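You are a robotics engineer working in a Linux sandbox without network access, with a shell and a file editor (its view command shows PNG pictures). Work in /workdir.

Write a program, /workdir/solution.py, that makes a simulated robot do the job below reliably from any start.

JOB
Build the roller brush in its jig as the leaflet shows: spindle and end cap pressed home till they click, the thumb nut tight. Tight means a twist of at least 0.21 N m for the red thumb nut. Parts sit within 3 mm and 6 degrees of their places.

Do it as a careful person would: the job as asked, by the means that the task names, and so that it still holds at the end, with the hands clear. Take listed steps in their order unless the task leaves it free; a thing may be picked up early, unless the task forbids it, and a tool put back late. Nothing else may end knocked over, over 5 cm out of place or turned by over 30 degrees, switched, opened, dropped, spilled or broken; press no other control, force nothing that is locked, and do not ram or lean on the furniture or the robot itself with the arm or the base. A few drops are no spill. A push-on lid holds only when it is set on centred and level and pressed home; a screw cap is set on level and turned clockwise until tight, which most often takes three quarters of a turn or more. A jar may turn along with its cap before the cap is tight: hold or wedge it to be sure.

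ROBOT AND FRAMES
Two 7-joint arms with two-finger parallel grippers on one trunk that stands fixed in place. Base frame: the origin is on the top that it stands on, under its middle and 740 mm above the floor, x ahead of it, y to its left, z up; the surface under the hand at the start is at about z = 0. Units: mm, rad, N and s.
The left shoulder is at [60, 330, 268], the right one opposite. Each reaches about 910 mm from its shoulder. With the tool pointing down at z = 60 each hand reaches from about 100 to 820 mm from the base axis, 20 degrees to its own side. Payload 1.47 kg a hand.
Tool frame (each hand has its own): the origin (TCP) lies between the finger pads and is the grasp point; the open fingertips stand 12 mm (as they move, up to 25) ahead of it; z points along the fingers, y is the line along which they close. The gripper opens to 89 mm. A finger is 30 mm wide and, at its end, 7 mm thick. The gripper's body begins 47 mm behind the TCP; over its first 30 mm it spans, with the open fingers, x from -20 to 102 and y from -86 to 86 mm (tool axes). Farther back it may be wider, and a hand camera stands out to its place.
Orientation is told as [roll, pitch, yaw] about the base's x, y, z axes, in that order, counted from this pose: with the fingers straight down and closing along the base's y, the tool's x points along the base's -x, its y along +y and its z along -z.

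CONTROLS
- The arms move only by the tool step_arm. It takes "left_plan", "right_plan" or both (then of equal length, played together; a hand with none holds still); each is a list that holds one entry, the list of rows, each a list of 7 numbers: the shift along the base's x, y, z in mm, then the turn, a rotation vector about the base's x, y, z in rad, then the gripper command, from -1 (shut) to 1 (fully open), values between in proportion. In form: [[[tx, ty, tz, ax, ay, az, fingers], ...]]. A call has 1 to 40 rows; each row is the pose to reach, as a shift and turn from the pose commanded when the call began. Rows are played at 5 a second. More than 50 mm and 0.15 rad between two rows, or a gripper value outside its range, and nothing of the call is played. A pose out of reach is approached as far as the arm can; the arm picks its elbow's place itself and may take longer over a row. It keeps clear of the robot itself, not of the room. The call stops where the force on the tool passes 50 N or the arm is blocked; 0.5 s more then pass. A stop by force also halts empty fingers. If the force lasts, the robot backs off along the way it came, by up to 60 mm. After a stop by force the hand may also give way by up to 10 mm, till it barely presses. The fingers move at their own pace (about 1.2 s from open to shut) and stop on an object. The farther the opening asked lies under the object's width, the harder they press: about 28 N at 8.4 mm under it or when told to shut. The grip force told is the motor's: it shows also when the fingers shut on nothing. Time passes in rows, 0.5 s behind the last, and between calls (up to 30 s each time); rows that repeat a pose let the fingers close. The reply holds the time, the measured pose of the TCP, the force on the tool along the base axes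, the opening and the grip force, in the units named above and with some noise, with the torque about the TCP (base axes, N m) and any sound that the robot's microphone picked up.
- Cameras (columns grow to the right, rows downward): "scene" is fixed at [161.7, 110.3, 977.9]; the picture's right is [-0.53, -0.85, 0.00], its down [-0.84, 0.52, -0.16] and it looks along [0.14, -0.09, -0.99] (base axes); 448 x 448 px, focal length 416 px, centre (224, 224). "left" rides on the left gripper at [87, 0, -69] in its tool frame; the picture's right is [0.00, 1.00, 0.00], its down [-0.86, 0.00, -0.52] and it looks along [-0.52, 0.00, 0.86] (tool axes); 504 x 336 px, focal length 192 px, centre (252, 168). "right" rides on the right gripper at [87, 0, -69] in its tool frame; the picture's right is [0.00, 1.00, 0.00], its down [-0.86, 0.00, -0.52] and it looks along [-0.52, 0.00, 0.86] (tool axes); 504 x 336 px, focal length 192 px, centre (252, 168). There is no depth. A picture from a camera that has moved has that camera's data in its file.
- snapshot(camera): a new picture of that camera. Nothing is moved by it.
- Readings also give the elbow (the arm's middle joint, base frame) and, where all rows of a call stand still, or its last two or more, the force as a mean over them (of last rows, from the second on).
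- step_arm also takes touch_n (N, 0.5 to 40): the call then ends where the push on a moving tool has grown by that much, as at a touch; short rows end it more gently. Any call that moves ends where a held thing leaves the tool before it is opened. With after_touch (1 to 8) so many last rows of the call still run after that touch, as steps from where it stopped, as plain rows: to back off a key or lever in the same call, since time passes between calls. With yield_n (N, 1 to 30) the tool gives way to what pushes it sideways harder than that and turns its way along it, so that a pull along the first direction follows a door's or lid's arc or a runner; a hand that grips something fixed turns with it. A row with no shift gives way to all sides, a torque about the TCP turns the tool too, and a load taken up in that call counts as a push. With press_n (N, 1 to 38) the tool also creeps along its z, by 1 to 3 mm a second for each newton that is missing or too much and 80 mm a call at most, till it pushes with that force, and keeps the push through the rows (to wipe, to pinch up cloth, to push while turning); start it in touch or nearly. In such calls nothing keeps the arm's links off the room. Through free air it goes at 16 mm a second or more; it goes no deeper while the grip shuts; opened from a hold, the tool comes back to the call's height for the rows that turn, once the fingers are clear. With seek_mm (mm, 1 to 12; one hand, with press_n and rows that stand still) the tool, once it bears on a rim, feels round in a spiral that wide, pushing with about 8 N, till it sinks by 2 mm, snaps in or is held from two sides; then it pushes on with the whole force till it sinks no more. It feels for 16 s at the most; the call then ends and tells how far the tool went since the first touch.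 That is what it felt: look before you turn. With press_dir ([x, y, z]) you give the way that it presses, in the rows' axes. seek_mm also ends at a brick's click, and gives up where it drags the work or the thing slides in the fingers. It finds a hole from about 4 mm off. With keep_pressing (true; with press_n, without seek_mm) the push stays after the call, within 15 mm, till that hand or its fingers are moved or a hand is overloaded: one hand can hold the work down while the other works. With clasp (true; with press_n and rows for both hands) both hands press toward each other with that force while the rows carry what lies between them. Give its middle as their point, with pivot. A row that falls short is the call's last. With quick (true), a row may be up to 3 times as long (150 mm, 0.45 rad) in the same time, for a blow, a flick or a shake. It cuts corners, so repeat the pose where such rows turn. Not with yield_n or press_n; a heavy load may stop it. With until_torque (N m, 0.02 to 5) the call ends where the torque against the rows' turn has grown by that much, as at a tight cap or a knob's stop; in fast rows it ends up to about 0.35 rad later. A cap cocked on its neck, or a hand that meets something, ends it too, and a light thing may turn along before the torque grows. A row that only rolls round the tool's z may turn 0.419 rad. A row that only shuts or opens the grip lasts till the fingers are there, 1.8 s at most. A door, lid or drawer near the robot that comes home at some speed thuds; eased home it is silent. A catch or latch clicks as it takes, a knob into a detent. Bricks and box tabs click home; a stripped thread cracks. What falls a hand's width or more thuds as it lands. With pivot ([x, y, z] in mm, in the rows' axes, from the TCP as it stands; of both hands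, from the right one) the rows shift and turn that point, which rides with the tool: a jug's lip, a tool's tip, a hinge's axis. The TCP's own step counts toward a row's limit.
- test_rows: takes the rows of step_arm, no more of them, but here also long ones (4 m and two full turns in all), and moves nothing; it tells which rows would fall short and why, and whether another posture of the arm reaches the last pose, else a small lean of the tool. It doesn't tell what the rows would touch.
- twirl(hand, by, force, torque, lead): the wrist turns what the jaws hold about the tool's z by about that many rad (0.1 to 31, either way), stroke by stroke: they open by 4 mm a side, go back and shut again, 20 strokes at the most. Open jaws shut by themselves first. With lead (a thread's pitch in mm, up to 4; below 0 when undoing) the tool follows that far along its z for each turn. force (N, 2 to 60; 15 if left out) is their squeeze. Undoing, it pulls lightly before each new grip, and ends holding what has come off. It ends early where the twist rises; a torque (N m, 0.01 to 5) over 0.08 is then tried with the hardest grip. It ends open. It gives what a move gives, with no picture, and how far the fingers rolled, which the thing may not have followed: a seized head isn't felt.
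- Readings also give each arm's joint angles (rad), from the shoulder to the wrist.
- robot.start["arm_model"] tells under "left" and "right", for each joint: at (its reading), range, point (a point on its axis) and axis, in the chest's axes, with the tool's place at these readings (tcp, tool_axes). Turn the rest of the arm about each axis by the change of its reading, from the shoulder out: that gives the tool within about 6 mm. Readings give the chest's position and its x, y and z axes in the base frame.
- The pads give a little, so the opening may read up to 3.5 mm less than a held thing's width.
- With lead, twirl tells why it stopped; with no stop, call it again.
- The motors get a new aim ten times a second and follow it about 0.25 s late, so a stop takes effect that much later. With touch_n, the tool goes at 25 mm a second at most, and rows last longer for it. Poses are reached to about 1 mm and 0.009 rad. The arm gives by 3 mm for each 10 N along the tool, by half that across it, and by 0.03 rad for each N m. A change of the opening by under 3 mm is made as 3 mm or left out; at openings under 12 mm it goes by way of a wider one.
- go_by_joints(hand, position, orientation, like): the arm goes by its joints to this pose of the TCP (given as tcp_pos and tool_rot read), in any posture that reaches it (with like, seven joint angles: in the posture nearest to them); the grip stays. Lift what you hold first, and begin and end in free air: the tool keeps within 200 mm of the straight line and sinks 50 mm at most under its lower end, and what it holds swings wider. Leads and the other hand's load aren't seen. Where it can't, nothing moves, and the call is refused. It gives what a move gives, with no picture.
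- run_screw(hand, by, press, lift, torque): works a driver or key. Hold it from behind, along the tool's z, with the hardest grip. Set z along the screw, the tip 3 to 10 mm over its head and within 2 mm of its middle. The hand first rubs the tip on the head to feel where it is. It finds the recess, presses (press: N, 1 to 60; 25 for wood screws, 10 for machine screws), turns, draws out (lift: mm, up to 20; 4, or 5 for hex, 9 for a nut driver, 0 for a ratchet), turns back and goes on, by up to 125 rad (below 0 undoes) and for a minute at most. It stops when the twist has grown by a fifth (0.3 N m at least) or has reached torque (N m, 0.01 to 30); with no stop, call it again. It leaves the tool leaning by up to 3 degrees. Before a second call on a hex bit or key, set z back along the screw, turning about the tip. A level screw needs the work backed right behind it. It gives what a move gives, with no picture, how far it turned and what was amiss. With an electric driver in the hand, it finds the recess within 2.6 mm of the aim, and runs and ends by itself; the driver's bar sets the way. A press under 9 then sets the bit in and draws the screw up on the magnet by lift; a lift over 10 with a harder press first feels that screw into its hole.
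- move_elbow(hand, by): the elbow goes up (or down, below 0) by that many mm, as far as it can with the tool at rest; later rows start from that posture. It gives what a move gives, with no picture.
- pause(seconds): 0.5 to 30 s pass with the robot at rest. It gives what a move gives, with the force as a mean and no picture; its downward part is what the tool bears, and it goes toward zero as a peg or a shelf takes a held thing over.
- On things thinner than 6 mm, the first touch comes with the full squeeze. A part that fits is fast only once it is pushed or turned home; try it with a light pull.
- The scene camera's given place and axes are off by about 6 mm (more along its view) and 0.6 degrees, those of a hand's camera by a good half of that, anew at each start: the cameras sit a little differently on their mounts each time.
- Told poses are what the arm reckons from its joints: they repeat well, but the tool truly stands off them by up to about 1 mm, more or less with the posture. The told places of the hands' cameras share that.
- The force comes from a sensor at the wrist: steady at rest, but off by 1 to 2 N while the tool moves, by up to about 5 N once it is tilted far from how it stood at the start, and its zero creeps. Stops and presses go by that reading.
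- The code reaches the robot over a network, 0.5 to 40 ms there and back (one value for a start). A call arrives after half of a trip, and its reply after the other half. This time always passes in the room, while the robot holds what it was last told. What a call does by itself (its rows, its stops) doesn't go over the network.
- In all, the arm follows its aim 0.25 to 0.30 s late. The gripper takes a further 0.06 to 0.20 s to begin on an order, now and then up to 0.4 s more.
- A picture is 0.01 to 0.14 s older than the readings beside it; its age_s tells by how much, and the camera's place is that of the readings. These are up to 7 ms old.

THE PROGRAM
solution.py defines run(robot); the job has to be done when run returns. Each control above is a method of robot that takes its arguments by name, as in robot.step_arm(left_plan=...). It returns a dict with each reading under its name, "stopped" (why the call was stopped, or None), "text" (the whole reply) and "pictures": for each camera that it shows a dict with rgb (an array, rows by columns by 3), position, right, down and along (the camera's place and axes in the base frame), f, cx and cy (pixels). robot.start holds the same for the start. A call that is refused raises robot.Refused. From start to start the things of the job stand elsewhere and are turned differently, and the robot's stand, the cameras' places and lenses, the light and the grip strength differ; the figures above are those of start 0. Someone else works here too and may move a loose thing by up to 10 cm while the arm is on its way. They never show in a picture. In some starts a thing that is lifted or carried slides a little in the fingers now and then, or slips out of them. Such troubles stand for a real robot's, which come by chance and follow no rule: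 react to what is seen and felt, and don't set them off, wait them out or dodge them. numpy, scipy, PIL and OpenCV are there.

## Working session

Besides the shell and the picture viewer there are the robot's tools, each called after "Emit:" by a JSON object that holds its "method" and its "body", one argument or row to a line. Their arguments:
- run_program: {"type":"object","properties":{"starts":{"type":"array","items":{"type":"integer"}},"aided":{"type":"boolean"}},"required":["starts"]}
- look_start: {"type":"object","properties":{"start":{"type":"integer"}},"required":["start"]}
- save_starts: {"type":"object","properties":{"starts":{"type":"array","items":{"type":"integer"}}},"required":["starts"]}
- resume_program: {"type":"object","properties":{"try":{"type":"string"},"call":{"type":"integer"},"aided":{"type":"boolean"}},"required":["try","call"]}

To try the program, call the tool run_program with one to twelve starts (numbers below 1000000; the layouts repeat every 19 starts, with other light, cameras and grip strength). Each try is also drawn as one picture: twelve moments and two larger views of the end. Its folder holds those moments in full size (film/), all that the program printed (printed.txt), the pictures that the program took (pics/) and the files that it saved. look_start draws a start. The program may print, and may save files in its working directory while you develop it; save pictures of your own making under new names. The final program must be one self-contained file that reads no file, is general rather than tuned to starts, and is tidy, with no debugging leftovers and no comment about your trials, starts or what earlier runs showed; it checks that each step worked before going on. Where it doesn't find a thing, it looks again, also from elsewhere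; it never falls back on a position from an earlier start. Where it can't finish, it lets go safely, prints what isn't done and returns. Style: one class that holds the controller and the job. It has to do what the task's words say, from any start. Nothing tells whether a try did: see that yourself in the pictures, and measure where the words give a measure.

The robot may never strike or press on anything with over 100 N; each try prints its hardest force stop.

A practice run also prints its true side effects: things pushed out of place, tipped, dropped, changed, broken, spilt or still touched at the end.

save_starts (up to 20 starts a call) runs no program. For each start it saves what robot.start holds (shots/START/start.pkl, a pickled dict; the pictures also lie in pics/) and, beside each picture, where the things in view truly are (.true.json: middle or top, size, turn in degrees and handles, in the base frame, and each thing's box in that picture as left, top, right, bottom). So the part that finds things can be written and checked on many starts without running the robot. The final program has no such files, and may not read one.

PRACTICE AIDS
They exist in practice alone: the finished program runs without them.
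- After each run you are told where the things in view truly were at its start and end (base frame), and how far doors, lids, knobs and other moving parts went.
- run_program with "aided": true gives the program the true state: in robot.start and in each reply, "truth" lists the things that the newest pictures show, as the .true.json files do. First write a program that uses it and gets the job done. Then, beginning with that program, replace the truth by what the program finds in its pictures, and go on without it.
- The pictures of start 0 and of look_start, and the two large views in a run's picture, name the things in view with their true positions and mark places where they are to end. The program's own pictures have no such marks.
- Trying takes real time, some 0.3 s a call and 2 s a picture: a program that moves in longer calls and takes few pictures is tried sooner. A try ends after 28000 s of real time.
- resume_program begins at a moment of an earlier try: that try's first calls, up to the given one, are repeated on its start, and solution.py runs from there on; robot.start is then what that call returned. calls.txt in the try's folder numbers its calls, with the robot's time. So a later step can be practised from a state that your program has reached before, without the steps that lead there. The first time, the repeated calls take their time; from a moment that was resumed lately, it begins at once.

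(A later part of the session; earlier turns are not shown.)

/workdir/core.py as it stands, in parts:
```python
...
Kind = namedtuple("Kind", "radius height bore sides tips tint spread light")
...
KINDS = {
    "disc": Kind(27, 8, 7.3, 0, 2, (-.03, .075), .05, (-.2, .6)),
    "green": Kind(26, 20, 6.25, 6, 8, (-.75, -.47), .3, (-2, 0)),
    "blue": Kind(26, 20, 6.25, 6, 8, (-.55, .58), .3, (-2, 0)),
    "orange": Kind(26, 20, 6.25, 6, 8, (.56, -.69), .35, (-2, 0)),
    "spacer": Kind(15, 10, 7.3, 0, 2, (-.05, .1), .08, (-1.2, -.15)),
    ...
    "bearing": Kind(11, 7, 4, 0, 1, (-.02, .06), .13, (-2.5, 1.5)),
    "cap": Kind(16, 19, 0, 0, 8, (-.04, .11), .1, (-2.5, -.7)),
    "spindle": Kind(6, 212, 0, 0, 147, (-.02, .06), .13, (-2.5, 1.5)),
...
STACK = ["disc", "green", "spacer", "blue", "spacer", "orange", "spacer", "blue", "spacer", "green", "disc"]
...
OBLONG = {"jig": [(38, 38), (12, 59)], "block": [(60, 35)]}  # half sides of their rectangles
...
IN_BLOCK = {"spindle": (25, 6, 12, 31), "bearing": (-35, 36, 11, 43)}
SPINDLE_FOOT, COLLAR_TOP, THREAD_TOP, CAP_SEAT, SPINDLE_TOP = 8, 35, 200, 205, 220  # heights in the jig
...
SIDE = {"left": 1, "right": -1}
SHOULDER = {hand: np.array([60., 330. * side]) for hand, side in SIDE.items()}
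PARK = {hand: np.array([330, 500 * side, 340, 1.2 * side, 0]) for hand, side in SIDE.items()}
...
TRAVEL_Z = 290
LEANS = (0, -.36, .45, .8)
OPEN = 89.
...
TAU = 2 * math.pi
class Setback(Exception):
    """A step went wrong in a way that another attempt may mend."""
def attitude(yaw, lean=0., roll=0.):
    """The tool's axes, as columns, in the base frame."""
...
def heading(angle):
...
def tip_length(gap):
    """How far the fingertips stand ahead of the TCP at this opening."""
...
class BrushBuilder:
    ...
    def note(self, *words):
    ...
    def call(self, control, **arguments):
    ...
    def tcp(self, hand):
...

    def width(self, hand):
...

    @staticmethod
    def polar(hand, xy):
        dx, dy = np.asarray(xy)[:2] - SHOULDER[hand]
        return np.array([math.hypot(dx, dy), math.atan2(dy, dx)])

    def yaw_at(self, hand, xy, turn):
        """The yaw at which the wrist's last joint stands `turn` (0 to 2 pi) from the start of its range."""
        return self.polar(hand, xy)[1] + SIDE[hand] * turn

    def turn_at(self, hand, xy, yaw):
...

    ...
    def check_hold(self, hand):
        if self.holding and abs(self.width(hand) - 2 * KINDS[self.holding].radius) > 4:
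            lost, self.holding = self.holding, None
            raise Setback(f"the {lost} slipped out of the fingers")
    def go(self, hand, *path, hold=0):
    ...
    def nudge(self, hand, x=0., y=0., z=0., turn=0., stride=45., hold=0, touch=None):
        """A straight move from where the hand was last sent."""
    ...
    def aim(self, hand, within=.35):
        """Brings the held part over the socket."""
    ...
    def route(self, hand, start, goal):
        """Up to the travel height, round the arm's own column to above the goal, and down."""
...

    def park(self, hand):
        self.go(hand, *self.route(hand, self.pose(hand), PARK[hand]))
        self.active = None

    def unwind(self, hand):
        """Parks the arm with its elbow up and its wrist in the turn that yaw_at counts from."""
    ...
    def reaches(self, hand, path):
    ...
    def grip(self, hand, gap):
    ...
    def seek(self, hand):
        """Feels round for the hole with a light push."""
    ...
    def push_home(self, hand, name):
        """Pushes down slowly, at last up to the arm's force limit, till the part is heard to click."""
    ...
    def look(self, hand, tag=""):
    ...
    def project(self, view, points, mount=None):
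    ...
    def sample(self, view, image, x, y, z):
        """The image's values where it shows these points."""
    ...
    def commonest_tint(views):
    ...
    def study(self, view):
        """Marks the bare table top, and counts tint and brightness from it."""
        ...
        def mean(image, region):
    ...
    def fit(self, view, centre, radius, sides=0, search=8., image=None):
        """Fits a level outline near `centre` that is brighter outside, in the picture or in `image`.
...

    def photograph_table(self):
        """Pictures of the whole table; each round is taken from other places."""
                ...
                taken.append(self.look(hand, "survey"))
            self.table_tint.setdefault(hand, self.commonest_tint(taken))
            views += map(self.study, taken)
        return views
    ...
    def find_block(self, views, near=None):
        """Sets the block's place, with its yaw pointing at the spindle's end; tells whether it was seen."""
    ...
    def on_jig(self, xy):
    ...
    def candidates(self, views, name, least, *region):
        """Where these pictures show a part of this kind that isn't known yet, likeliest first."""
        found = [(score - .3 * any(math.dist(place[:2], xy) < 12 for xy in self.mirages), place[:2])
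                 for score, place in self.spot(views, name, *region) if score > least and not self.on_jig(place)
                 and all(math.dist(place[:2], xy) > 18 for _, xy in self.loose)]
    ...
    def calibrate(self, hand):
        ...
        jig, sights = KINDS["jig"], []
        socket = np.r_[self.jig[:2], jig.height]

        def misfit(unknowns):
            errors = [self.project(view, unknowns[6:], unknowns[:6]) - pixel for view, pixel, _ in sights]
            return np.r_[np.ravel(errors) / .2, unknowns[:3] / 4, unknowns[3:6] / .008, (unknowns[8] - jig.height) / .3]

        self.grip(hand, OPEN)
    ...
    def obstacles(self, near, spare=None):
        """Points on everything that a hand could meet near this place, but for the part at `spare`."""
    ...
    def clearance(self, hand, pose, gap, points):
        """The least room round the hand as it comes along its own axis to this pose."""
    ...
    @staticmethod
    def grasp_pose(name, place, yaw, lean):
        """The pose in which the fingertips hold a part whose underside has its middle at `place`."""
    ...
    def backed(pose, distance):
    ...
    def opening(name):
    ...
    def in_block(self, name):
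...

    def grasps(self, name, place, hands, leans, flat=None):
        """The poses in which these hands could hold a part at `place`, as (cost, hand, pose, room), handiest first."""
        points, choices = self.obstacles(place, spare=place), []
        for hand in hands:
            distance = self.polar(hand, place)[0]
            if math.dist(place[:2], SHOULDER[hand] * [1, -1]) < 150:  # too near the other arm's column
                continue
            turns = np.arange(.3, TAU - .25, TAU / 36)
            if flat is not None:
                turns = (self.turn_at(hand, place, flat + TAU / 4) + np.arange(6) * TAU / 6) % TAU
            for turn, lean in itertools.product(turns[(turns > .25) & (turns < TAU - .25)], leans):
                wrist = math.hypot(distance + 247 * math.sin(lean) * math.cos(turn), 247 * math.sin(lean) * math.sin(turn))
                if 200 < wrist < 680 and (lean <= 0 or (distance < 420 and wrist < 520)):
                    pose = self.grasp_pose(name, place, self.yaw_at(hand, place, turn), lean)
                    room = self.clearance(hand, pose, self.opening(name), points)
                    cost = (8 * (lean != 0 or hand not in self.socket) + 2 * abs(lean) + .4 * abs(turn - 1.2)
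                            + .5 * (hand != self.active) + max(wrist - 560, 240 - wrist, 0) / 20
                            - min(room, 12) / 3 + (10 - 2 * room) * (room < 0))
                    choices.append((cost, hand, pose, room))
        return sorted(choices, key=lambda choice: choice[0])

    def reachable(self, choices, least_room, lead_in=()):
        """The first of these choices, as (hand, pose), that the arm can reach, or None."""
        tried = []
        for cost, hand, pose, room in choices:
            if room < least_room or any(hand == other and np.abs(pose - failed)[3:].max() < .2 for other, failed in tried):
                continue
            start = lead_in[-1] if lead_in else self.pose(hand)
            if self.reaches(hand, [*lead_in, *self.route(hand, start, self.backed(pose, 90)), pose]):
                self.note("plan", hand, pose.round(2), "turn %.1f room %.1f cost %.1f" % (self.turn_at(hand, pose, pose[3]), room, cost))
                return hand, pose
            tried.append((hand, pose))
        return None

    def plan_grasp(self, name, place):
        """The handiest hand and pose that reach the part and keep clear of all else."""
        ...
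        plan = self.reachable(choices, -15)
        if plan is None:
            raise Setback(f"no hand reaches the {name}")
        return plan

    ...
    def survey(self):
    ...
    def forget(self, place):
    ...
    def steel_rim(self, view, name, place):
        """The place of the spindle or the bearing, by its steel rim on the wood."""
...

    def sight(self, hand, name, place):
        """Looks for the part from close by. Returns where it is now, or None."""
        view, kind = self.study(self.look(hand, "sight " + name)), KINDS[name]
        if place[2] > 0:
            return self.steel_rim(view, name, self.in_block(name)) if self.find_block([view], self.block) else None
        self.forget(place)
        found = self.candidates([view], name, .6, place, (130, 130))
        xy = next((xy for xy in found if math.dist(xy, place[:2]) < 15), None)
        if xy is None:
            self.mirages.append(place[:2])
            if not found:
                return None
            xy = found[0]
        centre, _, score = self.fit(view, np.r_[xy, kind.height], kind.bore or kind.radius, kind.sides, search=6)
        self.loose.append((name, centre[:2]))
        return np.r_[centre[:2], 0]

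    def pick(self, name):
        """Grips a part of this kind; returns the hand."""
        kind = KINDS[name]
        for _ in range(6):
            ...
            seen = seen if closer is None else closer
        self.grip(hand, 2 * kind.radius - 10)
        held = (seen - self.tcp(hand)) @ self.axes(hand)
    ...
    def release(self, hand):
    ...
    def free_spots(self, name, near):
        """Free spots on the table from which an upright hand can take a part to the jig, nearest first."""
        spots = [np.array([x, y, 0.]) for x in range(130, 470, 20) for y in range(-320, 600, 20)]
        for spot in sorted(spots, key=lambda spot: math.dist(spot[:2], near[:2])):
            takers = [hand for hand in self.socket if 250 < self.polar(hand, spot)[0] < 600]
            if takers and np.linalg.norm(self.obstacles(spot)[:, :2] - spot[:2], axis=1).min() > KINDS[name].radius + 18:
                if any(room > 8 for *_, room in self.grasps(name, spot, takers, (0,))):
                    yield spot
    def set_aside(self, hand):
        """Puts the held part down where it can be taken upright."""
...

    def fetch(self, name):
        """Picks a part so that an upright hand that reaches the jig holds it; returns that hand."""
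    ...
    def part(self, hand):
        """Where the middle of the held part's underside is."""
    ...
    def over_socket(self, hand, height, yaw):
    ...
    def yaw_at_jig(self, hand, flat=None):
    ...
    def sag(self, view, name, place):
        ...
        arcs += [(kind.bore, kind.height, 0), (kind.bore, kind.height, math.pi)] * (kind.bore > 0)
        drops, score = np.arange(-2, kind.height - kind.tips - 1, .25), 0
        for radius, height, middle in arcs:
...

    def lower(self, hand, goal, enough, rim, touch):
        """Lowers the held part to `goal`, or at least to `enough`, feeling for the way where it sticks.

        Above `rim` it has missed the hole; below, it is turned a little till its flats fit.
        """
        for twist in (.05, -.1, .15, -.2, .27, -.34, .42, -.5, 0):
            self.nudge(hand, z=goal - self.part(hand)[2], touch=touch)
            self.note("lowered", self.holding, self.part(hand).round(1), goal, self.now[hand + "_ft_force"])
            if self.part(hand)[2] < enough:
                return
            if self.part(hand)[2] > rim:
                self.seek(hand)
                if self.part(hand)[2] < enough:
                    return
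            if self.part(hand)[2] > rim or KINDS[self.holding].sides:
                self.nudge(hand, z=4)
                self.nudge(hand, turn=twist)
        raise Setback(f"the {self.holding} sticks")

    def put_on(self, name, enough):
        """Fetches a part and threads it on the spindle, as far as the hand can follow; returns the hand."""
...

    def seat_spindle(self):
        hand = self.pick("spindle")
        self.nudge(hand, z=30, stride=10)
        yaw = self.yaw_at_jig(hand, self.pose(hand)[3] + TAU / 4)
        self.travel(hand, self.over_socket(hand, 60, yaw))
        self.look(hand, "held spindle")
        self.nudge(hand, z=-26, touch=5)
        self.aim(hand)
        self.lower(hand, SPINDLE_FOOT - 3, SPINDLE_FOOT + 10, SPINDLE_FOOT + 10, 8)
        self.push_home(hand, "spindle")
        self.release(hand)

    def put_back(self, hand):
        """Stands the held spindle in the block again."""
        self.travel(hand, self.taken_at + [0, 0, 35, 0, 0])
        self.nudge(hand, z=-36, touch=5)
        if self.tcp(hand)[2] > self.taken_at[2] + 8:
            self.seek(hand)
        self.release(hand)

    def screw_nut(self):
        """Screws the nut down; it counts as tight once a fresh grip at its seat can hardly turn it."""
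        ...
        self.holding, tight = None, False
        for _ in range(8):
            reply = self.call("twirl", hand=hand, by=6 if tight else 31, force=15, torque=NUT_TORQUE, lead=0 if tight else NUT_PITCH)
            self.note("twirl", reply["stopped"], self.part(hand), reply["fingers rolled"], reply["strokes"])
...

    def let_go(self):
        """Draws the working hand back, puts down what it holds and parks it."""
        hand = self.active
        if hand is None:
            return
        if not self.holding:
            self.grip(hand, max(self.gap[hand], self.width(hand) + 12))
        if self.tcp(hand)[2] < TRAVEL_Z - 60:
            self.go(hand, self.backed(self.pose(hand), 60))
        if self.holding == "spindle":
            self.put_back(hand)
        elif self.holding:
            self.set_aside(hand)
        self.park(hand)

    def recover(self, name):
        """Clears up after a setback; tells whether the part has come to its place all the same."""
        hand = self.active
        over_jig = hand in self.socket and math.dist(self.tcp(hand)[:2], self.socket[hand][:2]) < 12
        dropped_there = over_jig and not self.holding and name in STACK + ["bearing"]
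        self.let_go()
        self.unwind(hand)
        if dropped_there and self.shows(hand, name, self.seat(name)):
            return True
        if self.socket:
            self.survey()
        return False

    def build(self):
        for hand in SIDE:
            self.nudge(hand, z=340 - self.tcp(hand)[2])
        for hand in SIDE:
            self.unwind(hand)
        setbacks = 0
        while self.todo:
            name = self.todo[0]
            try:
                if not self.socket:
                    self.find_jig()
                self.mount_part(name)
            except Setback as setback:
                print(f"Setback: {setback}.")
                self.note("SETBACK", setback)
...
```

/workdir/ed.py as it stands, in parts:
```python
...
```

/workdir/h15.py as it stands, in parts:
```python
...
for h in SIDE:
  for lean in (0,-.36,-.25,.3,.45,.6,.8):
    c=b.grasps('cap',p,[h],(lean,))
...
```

View /workdir/v/a.png

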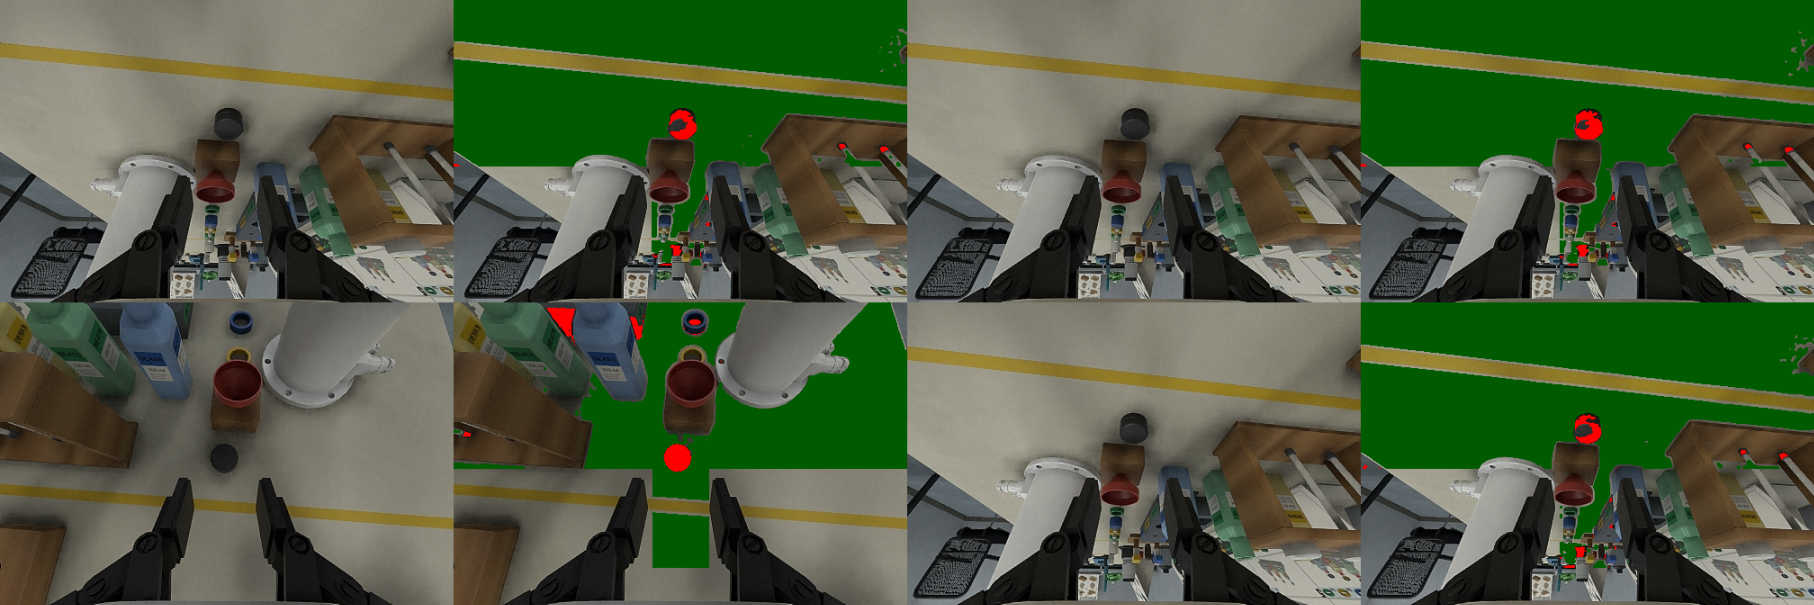

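```bash
cd /workdir; cp core.py old/core_022.py; cat > e3.py <<'E'
from ed import *
# deeper grips, more leans
sub('"green": Kind(26, 20, 6.25, 6, 8,','"green": Kind(26, 20, 6.25, 6, 4,')
sub('"blue": Kind(26, 20, 6.25, 6, 8,','"blue": Kind(26, 20, 6.25, 6, 4,')
sub('"orange": Kind(26, 20, 6.25, 6, 8,','"orange": Kind(26, 20, 6.25, 6, 4,')
sub('"cap": Kind(16, 19, 0, 0, 8,','"cap": Kind(16, 19, 0, 0, 4,')
sub('LEANS = (0, -.36, .45, .8)','LEANS = (0, -.36, -.55, .45, .8)')
sub('''        if self.holding and abs(self.width(hand) - 2 * KINDS[self.holding].radius) > 4:
''','''        if self.holding and self.width(hand) < self.gap[hand] + 3:
''')
sub('self.grip(hand, 2 * kind.radius - 10)','self.grip(hand, 2 * kind.radius - 12)')
method('travel','''
    def travel(self, hand, goal, hold=0):
        if self.active not in (None, hand):
            self.park(self.active)
        self.active = hand
        self.go(hand, *self.route(hand, self.pose(hand), goal), hold=hold)
        if goal[2] > SPINDLE_TOP and self.now[hand + "_elbow"][2] < 400:
            self.call("move_elbow", hand=hand, by=300)
            self.note("elbow raised", hand, self.now[hand + "_elbow"], self.pose(hand).round(2))
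''')
method('park','''
    def park(self, hand):
        self.travel(hand, PARK[hand])
        self.active = None
''')
# camera error from the fingertips
sub('''    def photograph_table(self):''','''    def finger_shift(self, views):
        """The camera's offset on its mount, from where the dark fingertips show against these backgrounds."""
        view, inner = views[0], OPEN / 2
        grey = cv2.GaussianBlur(np.max([each["rgb"].mean(2) for each in views], axis=0), (0, 0), 1.)
        edges = ([(x, inner, 10.6, -1) for x in range(-13, 15, 4)] + [(-14.3, inner, z, -1) for z in range(-11, 11, 3)]
                 + [(15.7, inner + 7, z, 1) for z in range(1, 11, 3)])
        x, y, z, outward = np.array([(x, side * y, z, side * out) for x, y, z, out in edges for side in (1, -1)]).T
        shift = np.zeros(3)
        for step in (1.2, .2):
            shifts = shift + step * np.mgrid[-11:12, -11:12, -11:12].reshape(3, -1).T
            probes = [np.stack([x, y + away * outward, z], 1) - shifts[:, None] for away in (.7, -.7)]
            beside, on = (self.sample(view, grey, *(view["tcp"] + points @ view["axes"].T).T) for points in probes)
            shift = shifts[np.tanh(2 * (beside - on) / np.median(grey)).sum(0).argmax()]
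        return shift

    def photograph_table(self):''')
sub('''            self.table_tint.setdefault(hand, self.commonest_tint(taken))
''','''            if hand not in self.table_tint:
                self.table_tint[hand] = self.commonest_tint(taken)
                self.mount[hand][:3] = self.finger_shift(taken)
                self.note("fingers", hand, self.mount[hand])
''')
sub('''        socket = np.r_[self.jig[:2], jig.height]

        def misfit(unknowns):
            errors = [self.project(view, unknowns[6:], unknowns[:6]) - pixel for view, pixel, _ in sights]
            return np.r_[np.ravel(errors) / .2, unknowns[:3] / 4, unknowns[3:6] / .008, (unknowns[8] - jig.height) / .3]
''','''        socket, shift = np.r_[self.jig[:2], jig.height], self.mount[hand][:3]

        def misfit(unknowns):
            errors = [self.project(view, unknowns[6:], unknowns[:6]) - pixel for view, pixel, _ in sights]
            return np.r_[np.ravel(errors) / .2, (unknowns[:3] - shift) / 1.5, unknowns[3:6] / .008,
                         (unknowns[8] - jig.height) / .3]
''')
# nothing loose lies on the jig or on the robot's feet
method('on_jig','''
    def off_table(self, xy):
        """Whether this place is taken by the jig, the camera's pole or an arm's column."""
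        along, across = (abs((xy[:2] - self.jig[:2]) @ heading(self.jig[2] + turn)) for turn in (0, TAU / 4))
        return (any(along < length + 4 and across < width + 4 for length, width in OBLONG["jig"])
                or math.hypot(*xy[:2]) < 55 or any(math.dist(xy[:2], column) < 66 for column in SHOULDER.values()))
''')
sub('not self.on_jig(place)','not self.off_table(place)')
method('grasp_pose','''
    @staticmethod
    def grasp_pose(name, place, yaw, lean):
        """The pose in which the fingertips hold a part whose underside has its middle at `place`."""
        kind, axes = KINDS[name], attitude(yaw, lean)
        corner = 15 * np.clip(lean / .52, -1, 1)  # a leaning finger grips with its lower corner
        touch = place + [0, 0, kind.tips + (15 - abs(corner)) * abs(math.sin(lean))]
        return np.r_[touch + corner * axes[:, 0] - tip_length(2 * kind.radius) * axes[:, 2], yaw, lean]
''')
method('grasps','''
    def grasps(self, name, place, hands, leans, flat=None):
        """The poses in which these hands could hold a part at `place`, as (cost, hand, pose, room), handiest first."""
        points, choices = self.obstacles(place, spare=place), []
        lifts = (0, 7) if 15 < KINDS[name].height < 25 else (0,)  # a tall part may be gripped higher up
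        for hand in hands:
            distance = self.polar(hand, place)[0]
            other_column = math.dist(place[:2], SHOULDER[hand] * [1, -1])
            turns = np.arange(.3, TAU - .25, TAU / 36)
            if flat is not None:
                turns = (self.turn_at(hand, place, flat + TAU / 4) + np.arange(6) * TAU / 6) % TAU
            for turn, lean, lift in itertools.product(turns[(turns > .25) & (turns < TAU - .25)], leans, lifts):
                wrist = np.linalg.norm([distance, 0] + 247 * math.sin(lean) * heading(turn))
                if other_column > 150 and 200 < wrist < 680 and (lean <= 0 or (distance < 420 and wrist < 520)):
                    pose = self.grasp_pose(name, place + [0, 0, lift], self.yaw_at(hand, place, turn), lean)
                    room = self.clearance(hand, pose, self.opening(name), points)
                    cost = (8 * (lean != 0 or hand not in self.socket) + (2 if lean > 0 else 5) * abs(lean)
                            + .4 * abs(turn - 1.2) + .5 * (hand != self.active) + .4 * lift + 12 * (other_column < 215)
                            + max(wrist - 560, 240 - wrist, 0) / 20 - min(room, 12) / 3 + (10 - 2 * room) * (room < 0))
                    choices.append((cost, hand, pose, room))
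        return sorted(choices, key=lambda choice: choice[0])
''')
method('reachable','''
    def reachable(self, choices, least_room, lead_in=()):
        """The first of these choices, as (hand, pose), that the arm can reach and leave again, or None."""
        tried = []
        for cost, hand, pose, room in choices:
            if room < least_room or any(hand == other and np.abs(pose - failed)[3:].max() < .2 for other, failed in tried):
                continue
            way_in = self.route(hand, lead_in[-1] if lead_in else self.pose(hand), self.backed(pose, 90))
            if self.reaches(hand, [*lead_in, *way_in, pose, *way_in[:-3:-1]]):
                self.note("plan", hand, pose.round(2), "turn %.1f room %.1f cost %.1f" % (self.turn_at(hand, pose, pose[3]), room, cost))
                return hand, pose
            tried.append((hand, pose))
        return None
''')
sub('''        if plan is None:
            raise Setback(f"no hand reaches the {name}")''','''        if plan is None:
            self.mirages.append(place[:2])
            raise Setback(f"no hand reaches the {name}")''')
method('sight','''
    def sight(self, hand, name, place):
        """Looks for the part from close by. Returns where it is now, or None."""
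        view, kind = self.study(self.look(hand, "sight " + name)), KINDS[name]
        if place[2] > 0:
            return self.steel_rim(view, name, self.in_block(name)) if self.find_block([view], self.block) else None
        self.forget(place)
        least = .25 if self.pose(hand)[4] < -.1 else .5  # a slanting view shows more of its side than of its top
        xy = next((xy for xy in self.candidates([view], name, least, place, (60, 60)) if math.dist(xy, place[:2]) < 15), None)
        if xy is None:
            self.mirages.append(place[:2])
            moved = self.candidates([view], name, .6, place, (130, 130))
            if not moved:
                return None
            place = xy = moved[0]
        centre, _, score = self.fit(view, np.r_[xy, kind.height], kind.bore or kind.radius, kind.sides, search=6)
        xy = (centre if score > .4 else place)[:2]
        self.loose.append((name, xy))
        return np.r_[xy, 0]
''')
sub('''if any(room > 8 for *_, room in self.grasps(name, spot, takers, (0,))):''','''if any(cost < 2 and room > 8 for cost, *_, room in self.grasps(name, spot, takers, (0,))):''')
sub('''        """Free spots on the table from which an upright hand can take a part to the jig, nearest first."""
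        spots = [np.array([x, y, 0.]) for x in range(130, 470, 20) for y in range(-320, 600, 20)]
''','''        """Other free spots on the table from which an upright hand can take a part to the jig, nearest first."""
        spots = [np.array([x, y, 0.]) for x in range(130, 470, 20) for y in range(-320, 600, 20)
                 if math.dist((x, y), near[:2]) > 25]
''')
sub('np.arange(-2, kind.height - kind.tips - 1, .25)','np.arange(-2, .6 * kind.height, .25)')
method('lower','''
    def lower(self, hand, goal, enough, rim, touch):
        """Lowers the held part to `goal`, or at least to `enough`, feeling for the way where it sticks.

        Above `rim` it has missed the hole; below, it is pushed more firmly and turned till its flats fit.
        """
        for twist in (0, .05, -.1, .17, -.24, .34, -.44, .6, -.76, 0):
            self.nudge(hand, z=goal - self.part(hand)[2], touch=touch)
            self.note("lowered", self.holding, self.part(hand).round(1), goal, self.now[hand + "_ft_force"])
            if self.part(hand)[2] > max(rim, enough):
                self.seek(hand)
            if self.part(hand)[2] < enough:
                return
            if self.part(hand)[2] < rim:
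                touch = 17
            self.nudge(hand, z=4)
            self.nudge(hand, turn=twist)
            self.aim(hand, .6)
        raise Setback(f"the {self.holding} sticks")
''')
method('seat_spindle','''
    def seat_spindle(self):
        hand, top = self.pick("spindle"), KINDS["jig"].height
        self.nudge(hand, z=30, stride=10)
        yaw = self.yaw_at_jig(hand, self.pose(hand)[3] + TAU / 4)
        self.travel(hand, self.over_socket(hand, top + 60, yaw) + np.r_[17 * heading(yaw + TAU / 4), 0, 0, 0])
        if not self.nudge(hand, z=-66, touch=4):
            raise Setback("the spindle's foot didn't meet the jig")
        self.note("foot", self.part(hand), self.width(hand))
        self.held = self.held + [0, 0, self.part(hand)[2] - top]  # it may have slid in the fingers
        self.nudge(hand, z=5)
        self.aim(hand)
        self.lower(hand, SPINDLE_FOOT - 3, SPINDLE_FOOT + 10, SPINDLE_FOOT + 10, 8)
        self.push_home(hand, "spindle")
        self.release(hand)
''')
method('put_back','''
    def put_back(self, hand):
        """Stands the held spindle in the block again."""
        self.travel(hand, self.taken_at + [0, 0, 75, 0, 0])
        self.nudge(hand, z=-76, touch=5)
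        if self.part(hand)[2] > IN_BLOCK["spindle"][1] + 8:
            self.seek(hand)
        self.release(hand)
''')
sub('for _ in range(8):\n            reply = self.call("twirl"','for _ in range(10):\n            reply = self.call("twirl"')
method('let_go','''
    def let_go(self):
        """Draws the working hand back, puts down what it holds and parks it."""
        hand = self.active
        if hand is None:
            return
        if not self.holding:
            self.grip(hand, max(self.gap[hand], self.width(hand) + 12))
        if self.tcp(hand)[2] < TRAVEL_Z - 60:
            self.go(hand, self.backed(self.pose(hand), 60))
        if self.holding == "spindle":
            self.put_back(hand)
        elif self.holding:
            self.set_aside(hand)
        pose = self.pose(hand)
        for inward in (0, 60, 120):
            above = np.r_[pose[:2] - inward * heading(self.polar(hand, pose)[1]), max(pose[2], TRAVEL_Z), pose[3:]]
            if self.reaches(hand, [above]):
                self.go(hand, above)
                break
        if self.reaches(hand, self.route(hand, self.pose(hand), PARK[hand])):
            self.park(hand)
        self.unwind(hand)
        self.active = None
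''')
method('recover','''
    def recover(self, name):
        """Clears up after a setback; tells whether the part has come to its place all the same."""
        hand = self.active
        over_jig = hand in self.socket and math.dist(self.tcp(hand)[:2], self.socket[hand][:2]) < 12
        dropped_there = over_jig and not self.holding and name in STACK + ["bearing"]
        self.let_go()
        if dropped_there and self.shows(hand, name, self.seat(name)):
            return True
        if self.socket:
            self.survey()
        return False

    def persist(self, name):
        """Mounts the next part, clearing up and trying again after a setback; tells whether that worked."""
        for attempt in range(6):
            try:
                if not (attempt and self.recover(name)):
                    if not self.socket:
                        self.find_jig()
                    self.mount_part(name)
                return True
            except (Setback, self.robot.Refused) as setback:
                print(f"Setback: {setback}.")
                self.note("SETBACK", setback)
        return False
''')
method('build','''
    def build(self):
        for hand in SIDE:
            self.nudge(hand, z=340 - self.tcp(hand)[2])
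        for hand in SIDE:
            self.unwind(hand)
        while self.todo and self.persist(self.todo[0]):
            name = self.todo.pop(0)
            self.stack_top += KINDS[name].height * (name != "spindle")
        self.let_go()
''')
E
python3 e3.py && cat > r2.py <<'E'
def run(robot):
    b=Dev(robot)
    try: b.build(); print('GAVE UP '+b.todo[0] if b.todo else 'DONE')
    except Setback as e: print('CRASH',b.todo[:1],e)
    finally: b.save()
E
cat > h18.py <<'E'
from off import *
D=pickle.load(open('fingers.pkl','rb'))
import time
R=[]
for d in D:
    b=Off(True); t=time.time(); s=b.finger_shift(d['views']); t=time.time()-t
    v=d['views'][0]; m=d['mount']
    c=(v['position']-v['tcp'])@v['axes']; p=np.array([0,0,12.])
    eq=m[:3]+np.cross(m[3:],p-c)
    if d['cal']: R.append(s-eq)
print(np.mean(R,0),np.std(R,0),np.abs(R).max(0),t)
E
python3 h18.py; sed -i 's/for lean in (0,-.36,-.25,.3,.45,.6,.8)/for lean in LEANS/' h15.py; python3 h15.py; time python3 h12.py
```

```text
[-0.06177146 -0.06784488  0.06781349] [0.44498823 0.30512889 0.41599097] [1.01750331 0.76913806 1.18597704] 0.18716788291931152
[('cap', array([306.17009881, 156.83343648]))] [260.76782595 160.0842334    0.        ] 210 {'right': array([260.76782595, 160.0842334 ,   0.51977844])}
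left 0 [315.   160.    28.76   0.06   0.  ] -19.4 63.4
left -0.36 [314.17 159.45  39.46   3.73  -0.36] -8.7 44.1
left -0.55 [315.11 159.89  32.95   2.33  -0.55] -6.7 37.2
left 0.45 [314.59 159.18  32.82   1.11   0.45] -8.0 37.7
left 0.8 [319.04 153.9   32.01   5.3    0.8 ] -6.5 36.7
right 0 [315.   160.    28.76  -0.08   0.  ] -19.8 56.6
right -0.36 [314.19 159.42  39.46  -2.53  -0.36] -8.8 48.2
right -0.55 [315.07 159.86  32.95  -4.27  -0.55] -8.0 41.6
0 jigyaw 0.0 | spindle room 72 | bearing 0.0 11 | orange [112. 208.] l 0.45 -> [170. 140.] 1s | cap [ 128. -210.] r 0.45 -> [ 130. -120.] 1s | spacer [ 505. -110.] r -0.36 -> [ 450. -120.] 0s | spacer [115.  48.] l 0.8 -> [150.  40.] 0s | spacer [ 222. -302.] r 0.45 -> [ 250. -220.] 0s
1 jigyaw 0.0 | spindle room 61 | bearing 0.0 11 | green [ 35. 208.] l 0.8 -> [170. 140.] 1s | blue [182. 318.] l 0.8 -> [310. 300.] 0s | spacer [155. 225.] l 0.45 -> [210. 160.] 1s | spacer [ 448. -162.] l -0.36 -> [430. -60.] 1s
2 jigyaw 0.0 | spindle room 17 | bearing 0.0 11 | blue [105. 178.] l 0.45 -> [130. 120.] 1s
3 jigyaw 0.0 | spindle room 30 | bearing 0.0 11 | blue [518. 180.] l -0.36 -> [430.  60.] 1s | orange [520. 310.] l -0.36 -> [450. 380.] 0s | disc [522.  70.] r -0.36 -> [450.  60.] 0s | disc [102. 190.] l 0.45 -> [130. 120.] 1s | spacer [415. 195.] room 0 | spacer [415. 195.] l 0.8 -> [450. 200.] 0s
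4 jigyaw 0.0 | spindle room 41 | bearing 0.0 11 | green [215. 388.] l 0.45 -> [290. 440.] 0s | green [60. 75.] r -0.36 -> [210.  20.] 1s | cap [318. 158.] room -5 | spacer [212. 288.] l 0.45 -> [310. 280.] 1s | spacer [155. 190.] l -0.36 -> [230.  60.] 1s | spacer [135.   5.] l 0.45 -> [150. -20.] 0s | spacer [ 78. 170.] l 0.45 -> [210.  40.] 1s
5 jigyaw 0.0 | spindle room 31 | bearing 0.0 11 | blue [202. 262.] l 0.45 -> [170. 140.] 1s | blue [ 92. 168.] l 0.45 -> [130. 120.] 1s | nut [112.  58.] l 0.45 -> [130.  80.] 0s | disc [155. 418.] l 0.8 -> [230. 520.] 0s | cap [ 158. -195.] r 0.45 -> [ 170. -140.] 1s | spacer [112. -38.] r 0.8 -> [150. -40.] 0s
6 jigyaw 0.0 | spindle room 17 | bearing 0.0 11 | orange [258. 345.] l 0.45 -> [310. 400.] 0s
7 jigyaw 0.0 | spindle room 15 | bearing 0.0 11 | green [255. 312.] l 0.45 -> [310. 320.] 0s | nut [75.  2.] r 0.8 -> [150.   0.] 0s | cap [ 535. -160.] room 1 | cap [ 535. -160.] r -0.36 -> [ 330. -160.] 2s | spacer [165. 282.] l 0.8 -> [310. 260.] 1s | spacer [142. 195.] l 0.45 -> [170. 140.] 1s
8 jigyaw 0.0 | spindle room 42 | bearing 0.0 11 | green [120. 145.] l 0.45 -> [130. 120.] 0s | blue [122. 245.] l 0.8 -> [210. 160.] 1s | spacer [118. -58.] l 0.45 -> [130. -80.] 0s
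9 jigyaw 0.0 | spindle room 48 | bearing 0.0 11 | green [110. 448.] l 0.8 -> [310. 360.] 1s | blue [198. 470.] l -0.36 -> [230. 520.] 0s | spacer [420.  80.] r -0.36 -> [390.  80.] 0s | spacer [ 32. 145.] l 0.45 -> [130. 120.] 0s | spacer [ 285. -125.] r 0.45 -> [ 290. -100.] 0s
10 jigyaw 0.0 | spindle room 7 | bearing 0.0 2 | blue [200. 198.] l 0.45 -> [230. 180.] 0s
11 jigyaw 0.0 | spindle room 38 | bearing 0.0 11 | blue [ 20. 185.] l 0.45 -> [130. 120.] 0s | spacer [112.  62.] l 0.45 -> [130.  80.] 0s | spacer [  68. -242.] room 1 | spacer [  68. -242.] r 0.8 -> [ 130. -120.] 1s | spacer [ 430. -232.] room 2 | spacer [ 430. -232.] r -0.36 -> [ 350. -140.] 1s
12 jigyaw 0.0 | spindle room 25 | bearing 0.0 8 | nut [ 198. -190.] r 0.45 -> [ 210. -160.] 0s | spacer [ 150. -265.] r 0.8 -> [ 170. -140.] 1s
13 jigyaw 0.0 | spindle room 31 | bearing 0.0 11 | blue [ 205. -200.] r 0.45 -> [ 230. -180.] 0s | nut [ 178. -342.] r 0.8 -> [ 310. -320.] 0s | cap [ 442. -322.] r -0.36 -> [ 430. -300.] 0s | spacer [490.   2.] l -0.36 -> [450.   0.] 0s | spacer [  62. -195.] r 0.45 -> [ 130. -120.] 0s
14 jigyaw 0.0 | spindle room 56 | bearing 0.0 11 | green [172. 438.] l 0.45 -> [210. 540.] 0s | nut [182. 205.] l 0.45 -> [230. 140.] 0s | spacer [492. 208.] l -0.36 -> [450. 200.] 0s
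15 jigyaw 0.0 | spindle room -6 | bearing 0.0 11 | spacer [ 202. -210.] r 0.45 -> [ 230. -180.] 0s
16 jigyaw 0.0 | spindle room 1 | bearing 0.0 11 | spacer [202. 368.] l 0.45 -> [330. 360.] 0s
17 jigyaw 0.0 | spindle room 15 | bearing 0.0 11 | blue [ 50. 142.] l 0.45 -> [170. 140.] 1s | cap [ 155. -190.] r 0.45 -> [ 170. -140.] 1s | spacer [245. -60.] room 1
18 jigyaw 0.0 | spindle room -8 | bearing 0.0 11 | green [140. 238.] l 0.8 -> [150. 100.] 1s | blue [540. 385.] room 1 | spacer [145. 168.] l 0.45 -> [170. 140.] 0s
real	3m49.489s
user	3m44.057s
sys	0m3.693s
```

```bash
cd /workdir; cat > h19.py <<'E'
from off import *
st=pickle.load(open('runs/022_start23/state.pkl','rb')); b=Off(); b.__dict__.update(st); b.loose=[]
p=np.r_[314.,159,0]; P=b.obstacles(p,p)
def per(pose,gap):
    axes, inner = attitude(*pose[3:]), gap / 2
    x, y, z = ((P - pose[:3]) @ axes).T; y=abs(y)
    boxes = [(-15, 15, inner - 7, inner + 11, 25), (-17, 17, inner, inner + 27, -18), (-22, 22, -9, inner + 46, -43),
                 (-28, 28, -9, 59, -43), (-42, 42, -9, 59, -76), (-64, 0, -9, 34, -76),
                 (72, 122, -9, 24, -56), (0, 96, -9, 24, -84), (-48, 48, -9, 48, -150)]
    out=[]
    for x0, x1, y0, y1, front in boxes:
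        r=np.max([x0 - x, x - x1, y0 - y, y - y1, z - front], axis=0); out.append('%.0f%s'%(r.min(),P[r.argmin()].round().astype(int) if r.min()<2 else ''))
    return out
for lean in (-.36,-.55,.45,.8):
  for yaw in (np.pi,np.pi+.4,np.pi-.4) if lean<0 else (0,.5,1.,1.57):
    for lift in (7,):
        pose=b.grasp_pose('cap',p+[0,0,lift],yaw,lean); print(lean,round(yaw,2),round(b.clearance('left',pose,46,P),1),*per(pose,46))
E
python3 h19.py
```

```text
-0.36 3.14 -16.0 5 15 19 13 10 -5[288 160 135] -16[492 152 265] -8[492 144 265] 27
-0.36 3.54 -14.6 -2[288 173  30] 10 15 9 8 -6[286 169 135] -15[492 224 265] -3[484 208 265] 26
-0.36 2.74 -14.3 -1[288 147  30] 10 16 10 8 -6[286 152 135] -14[500  88 265] -1[492 104 265] 26
-0.55 3.14 -16.0 2 10 5 -1[484 192 265] -15[484 192 265] 9 -16[556 152 265] -16[492 152 265] -15[484 192 265]
-0.55 3.54 -18.7 -4[288 173  30] 10 0[492 160 265] -1[484 192 265] -15[484 192 265] 6 -15[540 264 265] -16[524 256 265] -19[484 200 265]
-0.55 2.74 -16.3 -3[288 147  30] 10 1[492 160 265] -1[492 144 265] -11[492 136 265] 7 -16[540  72 265] -16[500  72 265] -13[492 120 265]
0.45 0 -16.5 3 16 22 17 14 -1[484 192 265] -16[286 152 210] -16[286 152 165] 8
0.45 0.5 -15.7 -5[288 173  30] 8 16 10 9 4 -16[286 152 210] -16[286 152 165] 5
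0.45 1.0 -8.1 -8[289 169  30] -2[276 182  75] -0[276 182  90] -2[276 182  90] -1[276 182 135] 28 -6[282 144 210] -6[282 144 180] 19
0.45 1.57 -21.1 -8[289 151  30] -12[276 182  90] -19[264 187 105] -21[276 182 105] -20[276 182 135] 7 2 2 -2[268 186 195]
0.8 0 -34.0 -9[548 184 265] -11[548 120 265] -21[556 112 265] -27[556 128 265] -34[548 184 265] -19[588 144 265] -8[288 160 165] -16[492 152 265] -26[524 176 265]
0.8 0.5 -32.6 -8[532 248 265] -13[540 240 265] -22[508 304 265] -27[540 248 265] -33[532 248 265] -20[564 280 265] -10[288 160 165] -16[492 248 265] -28[524 296 265]
0.8 1.0 -8.1 -8[289 169  30] 9 -6[508 344 265] -0[508 352 265] -0[508 352 265] 25 -6[285 148 165] 6 11
0.8 1.57 -8.3 -8[289 151  30] -8[272 184  60] 0[260 187  90] -6[264 187  90] 5 26 2 2 39
```

```bash
cd /workdir; cat > e4.py <<'E'
from ed import *
sub('''                 if math.dist((x, y), near[:2]) > 25]
''','''                 if math.dist((x, y), near[:2]) > 25 and math.dist((x, y), self.jig[:2]) > 110]
''')
sub('''    def fetch(self, name):''','''    def clear_round_jig(self):
        """Moves away the parts that the growing brush would shut in."""
        for name, xy in list(self.loose):
            if math.dist(xy, self.jig[:2]) < 75:
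                self.set_aside(self.pick(name))

    def fetch(self, name):''')
sub('''        hand, top = self.pick("spindle"), KINDS["jig"].height
''','''        self.clear_round_jig()
        hand, top = self.pick("spindle"), KINDS["jig"].height
''')
E
python3 e4.py; cat core.py dev.py r2.py > solution.py; python3 -c "import solution"
```

```text
(no output)
```

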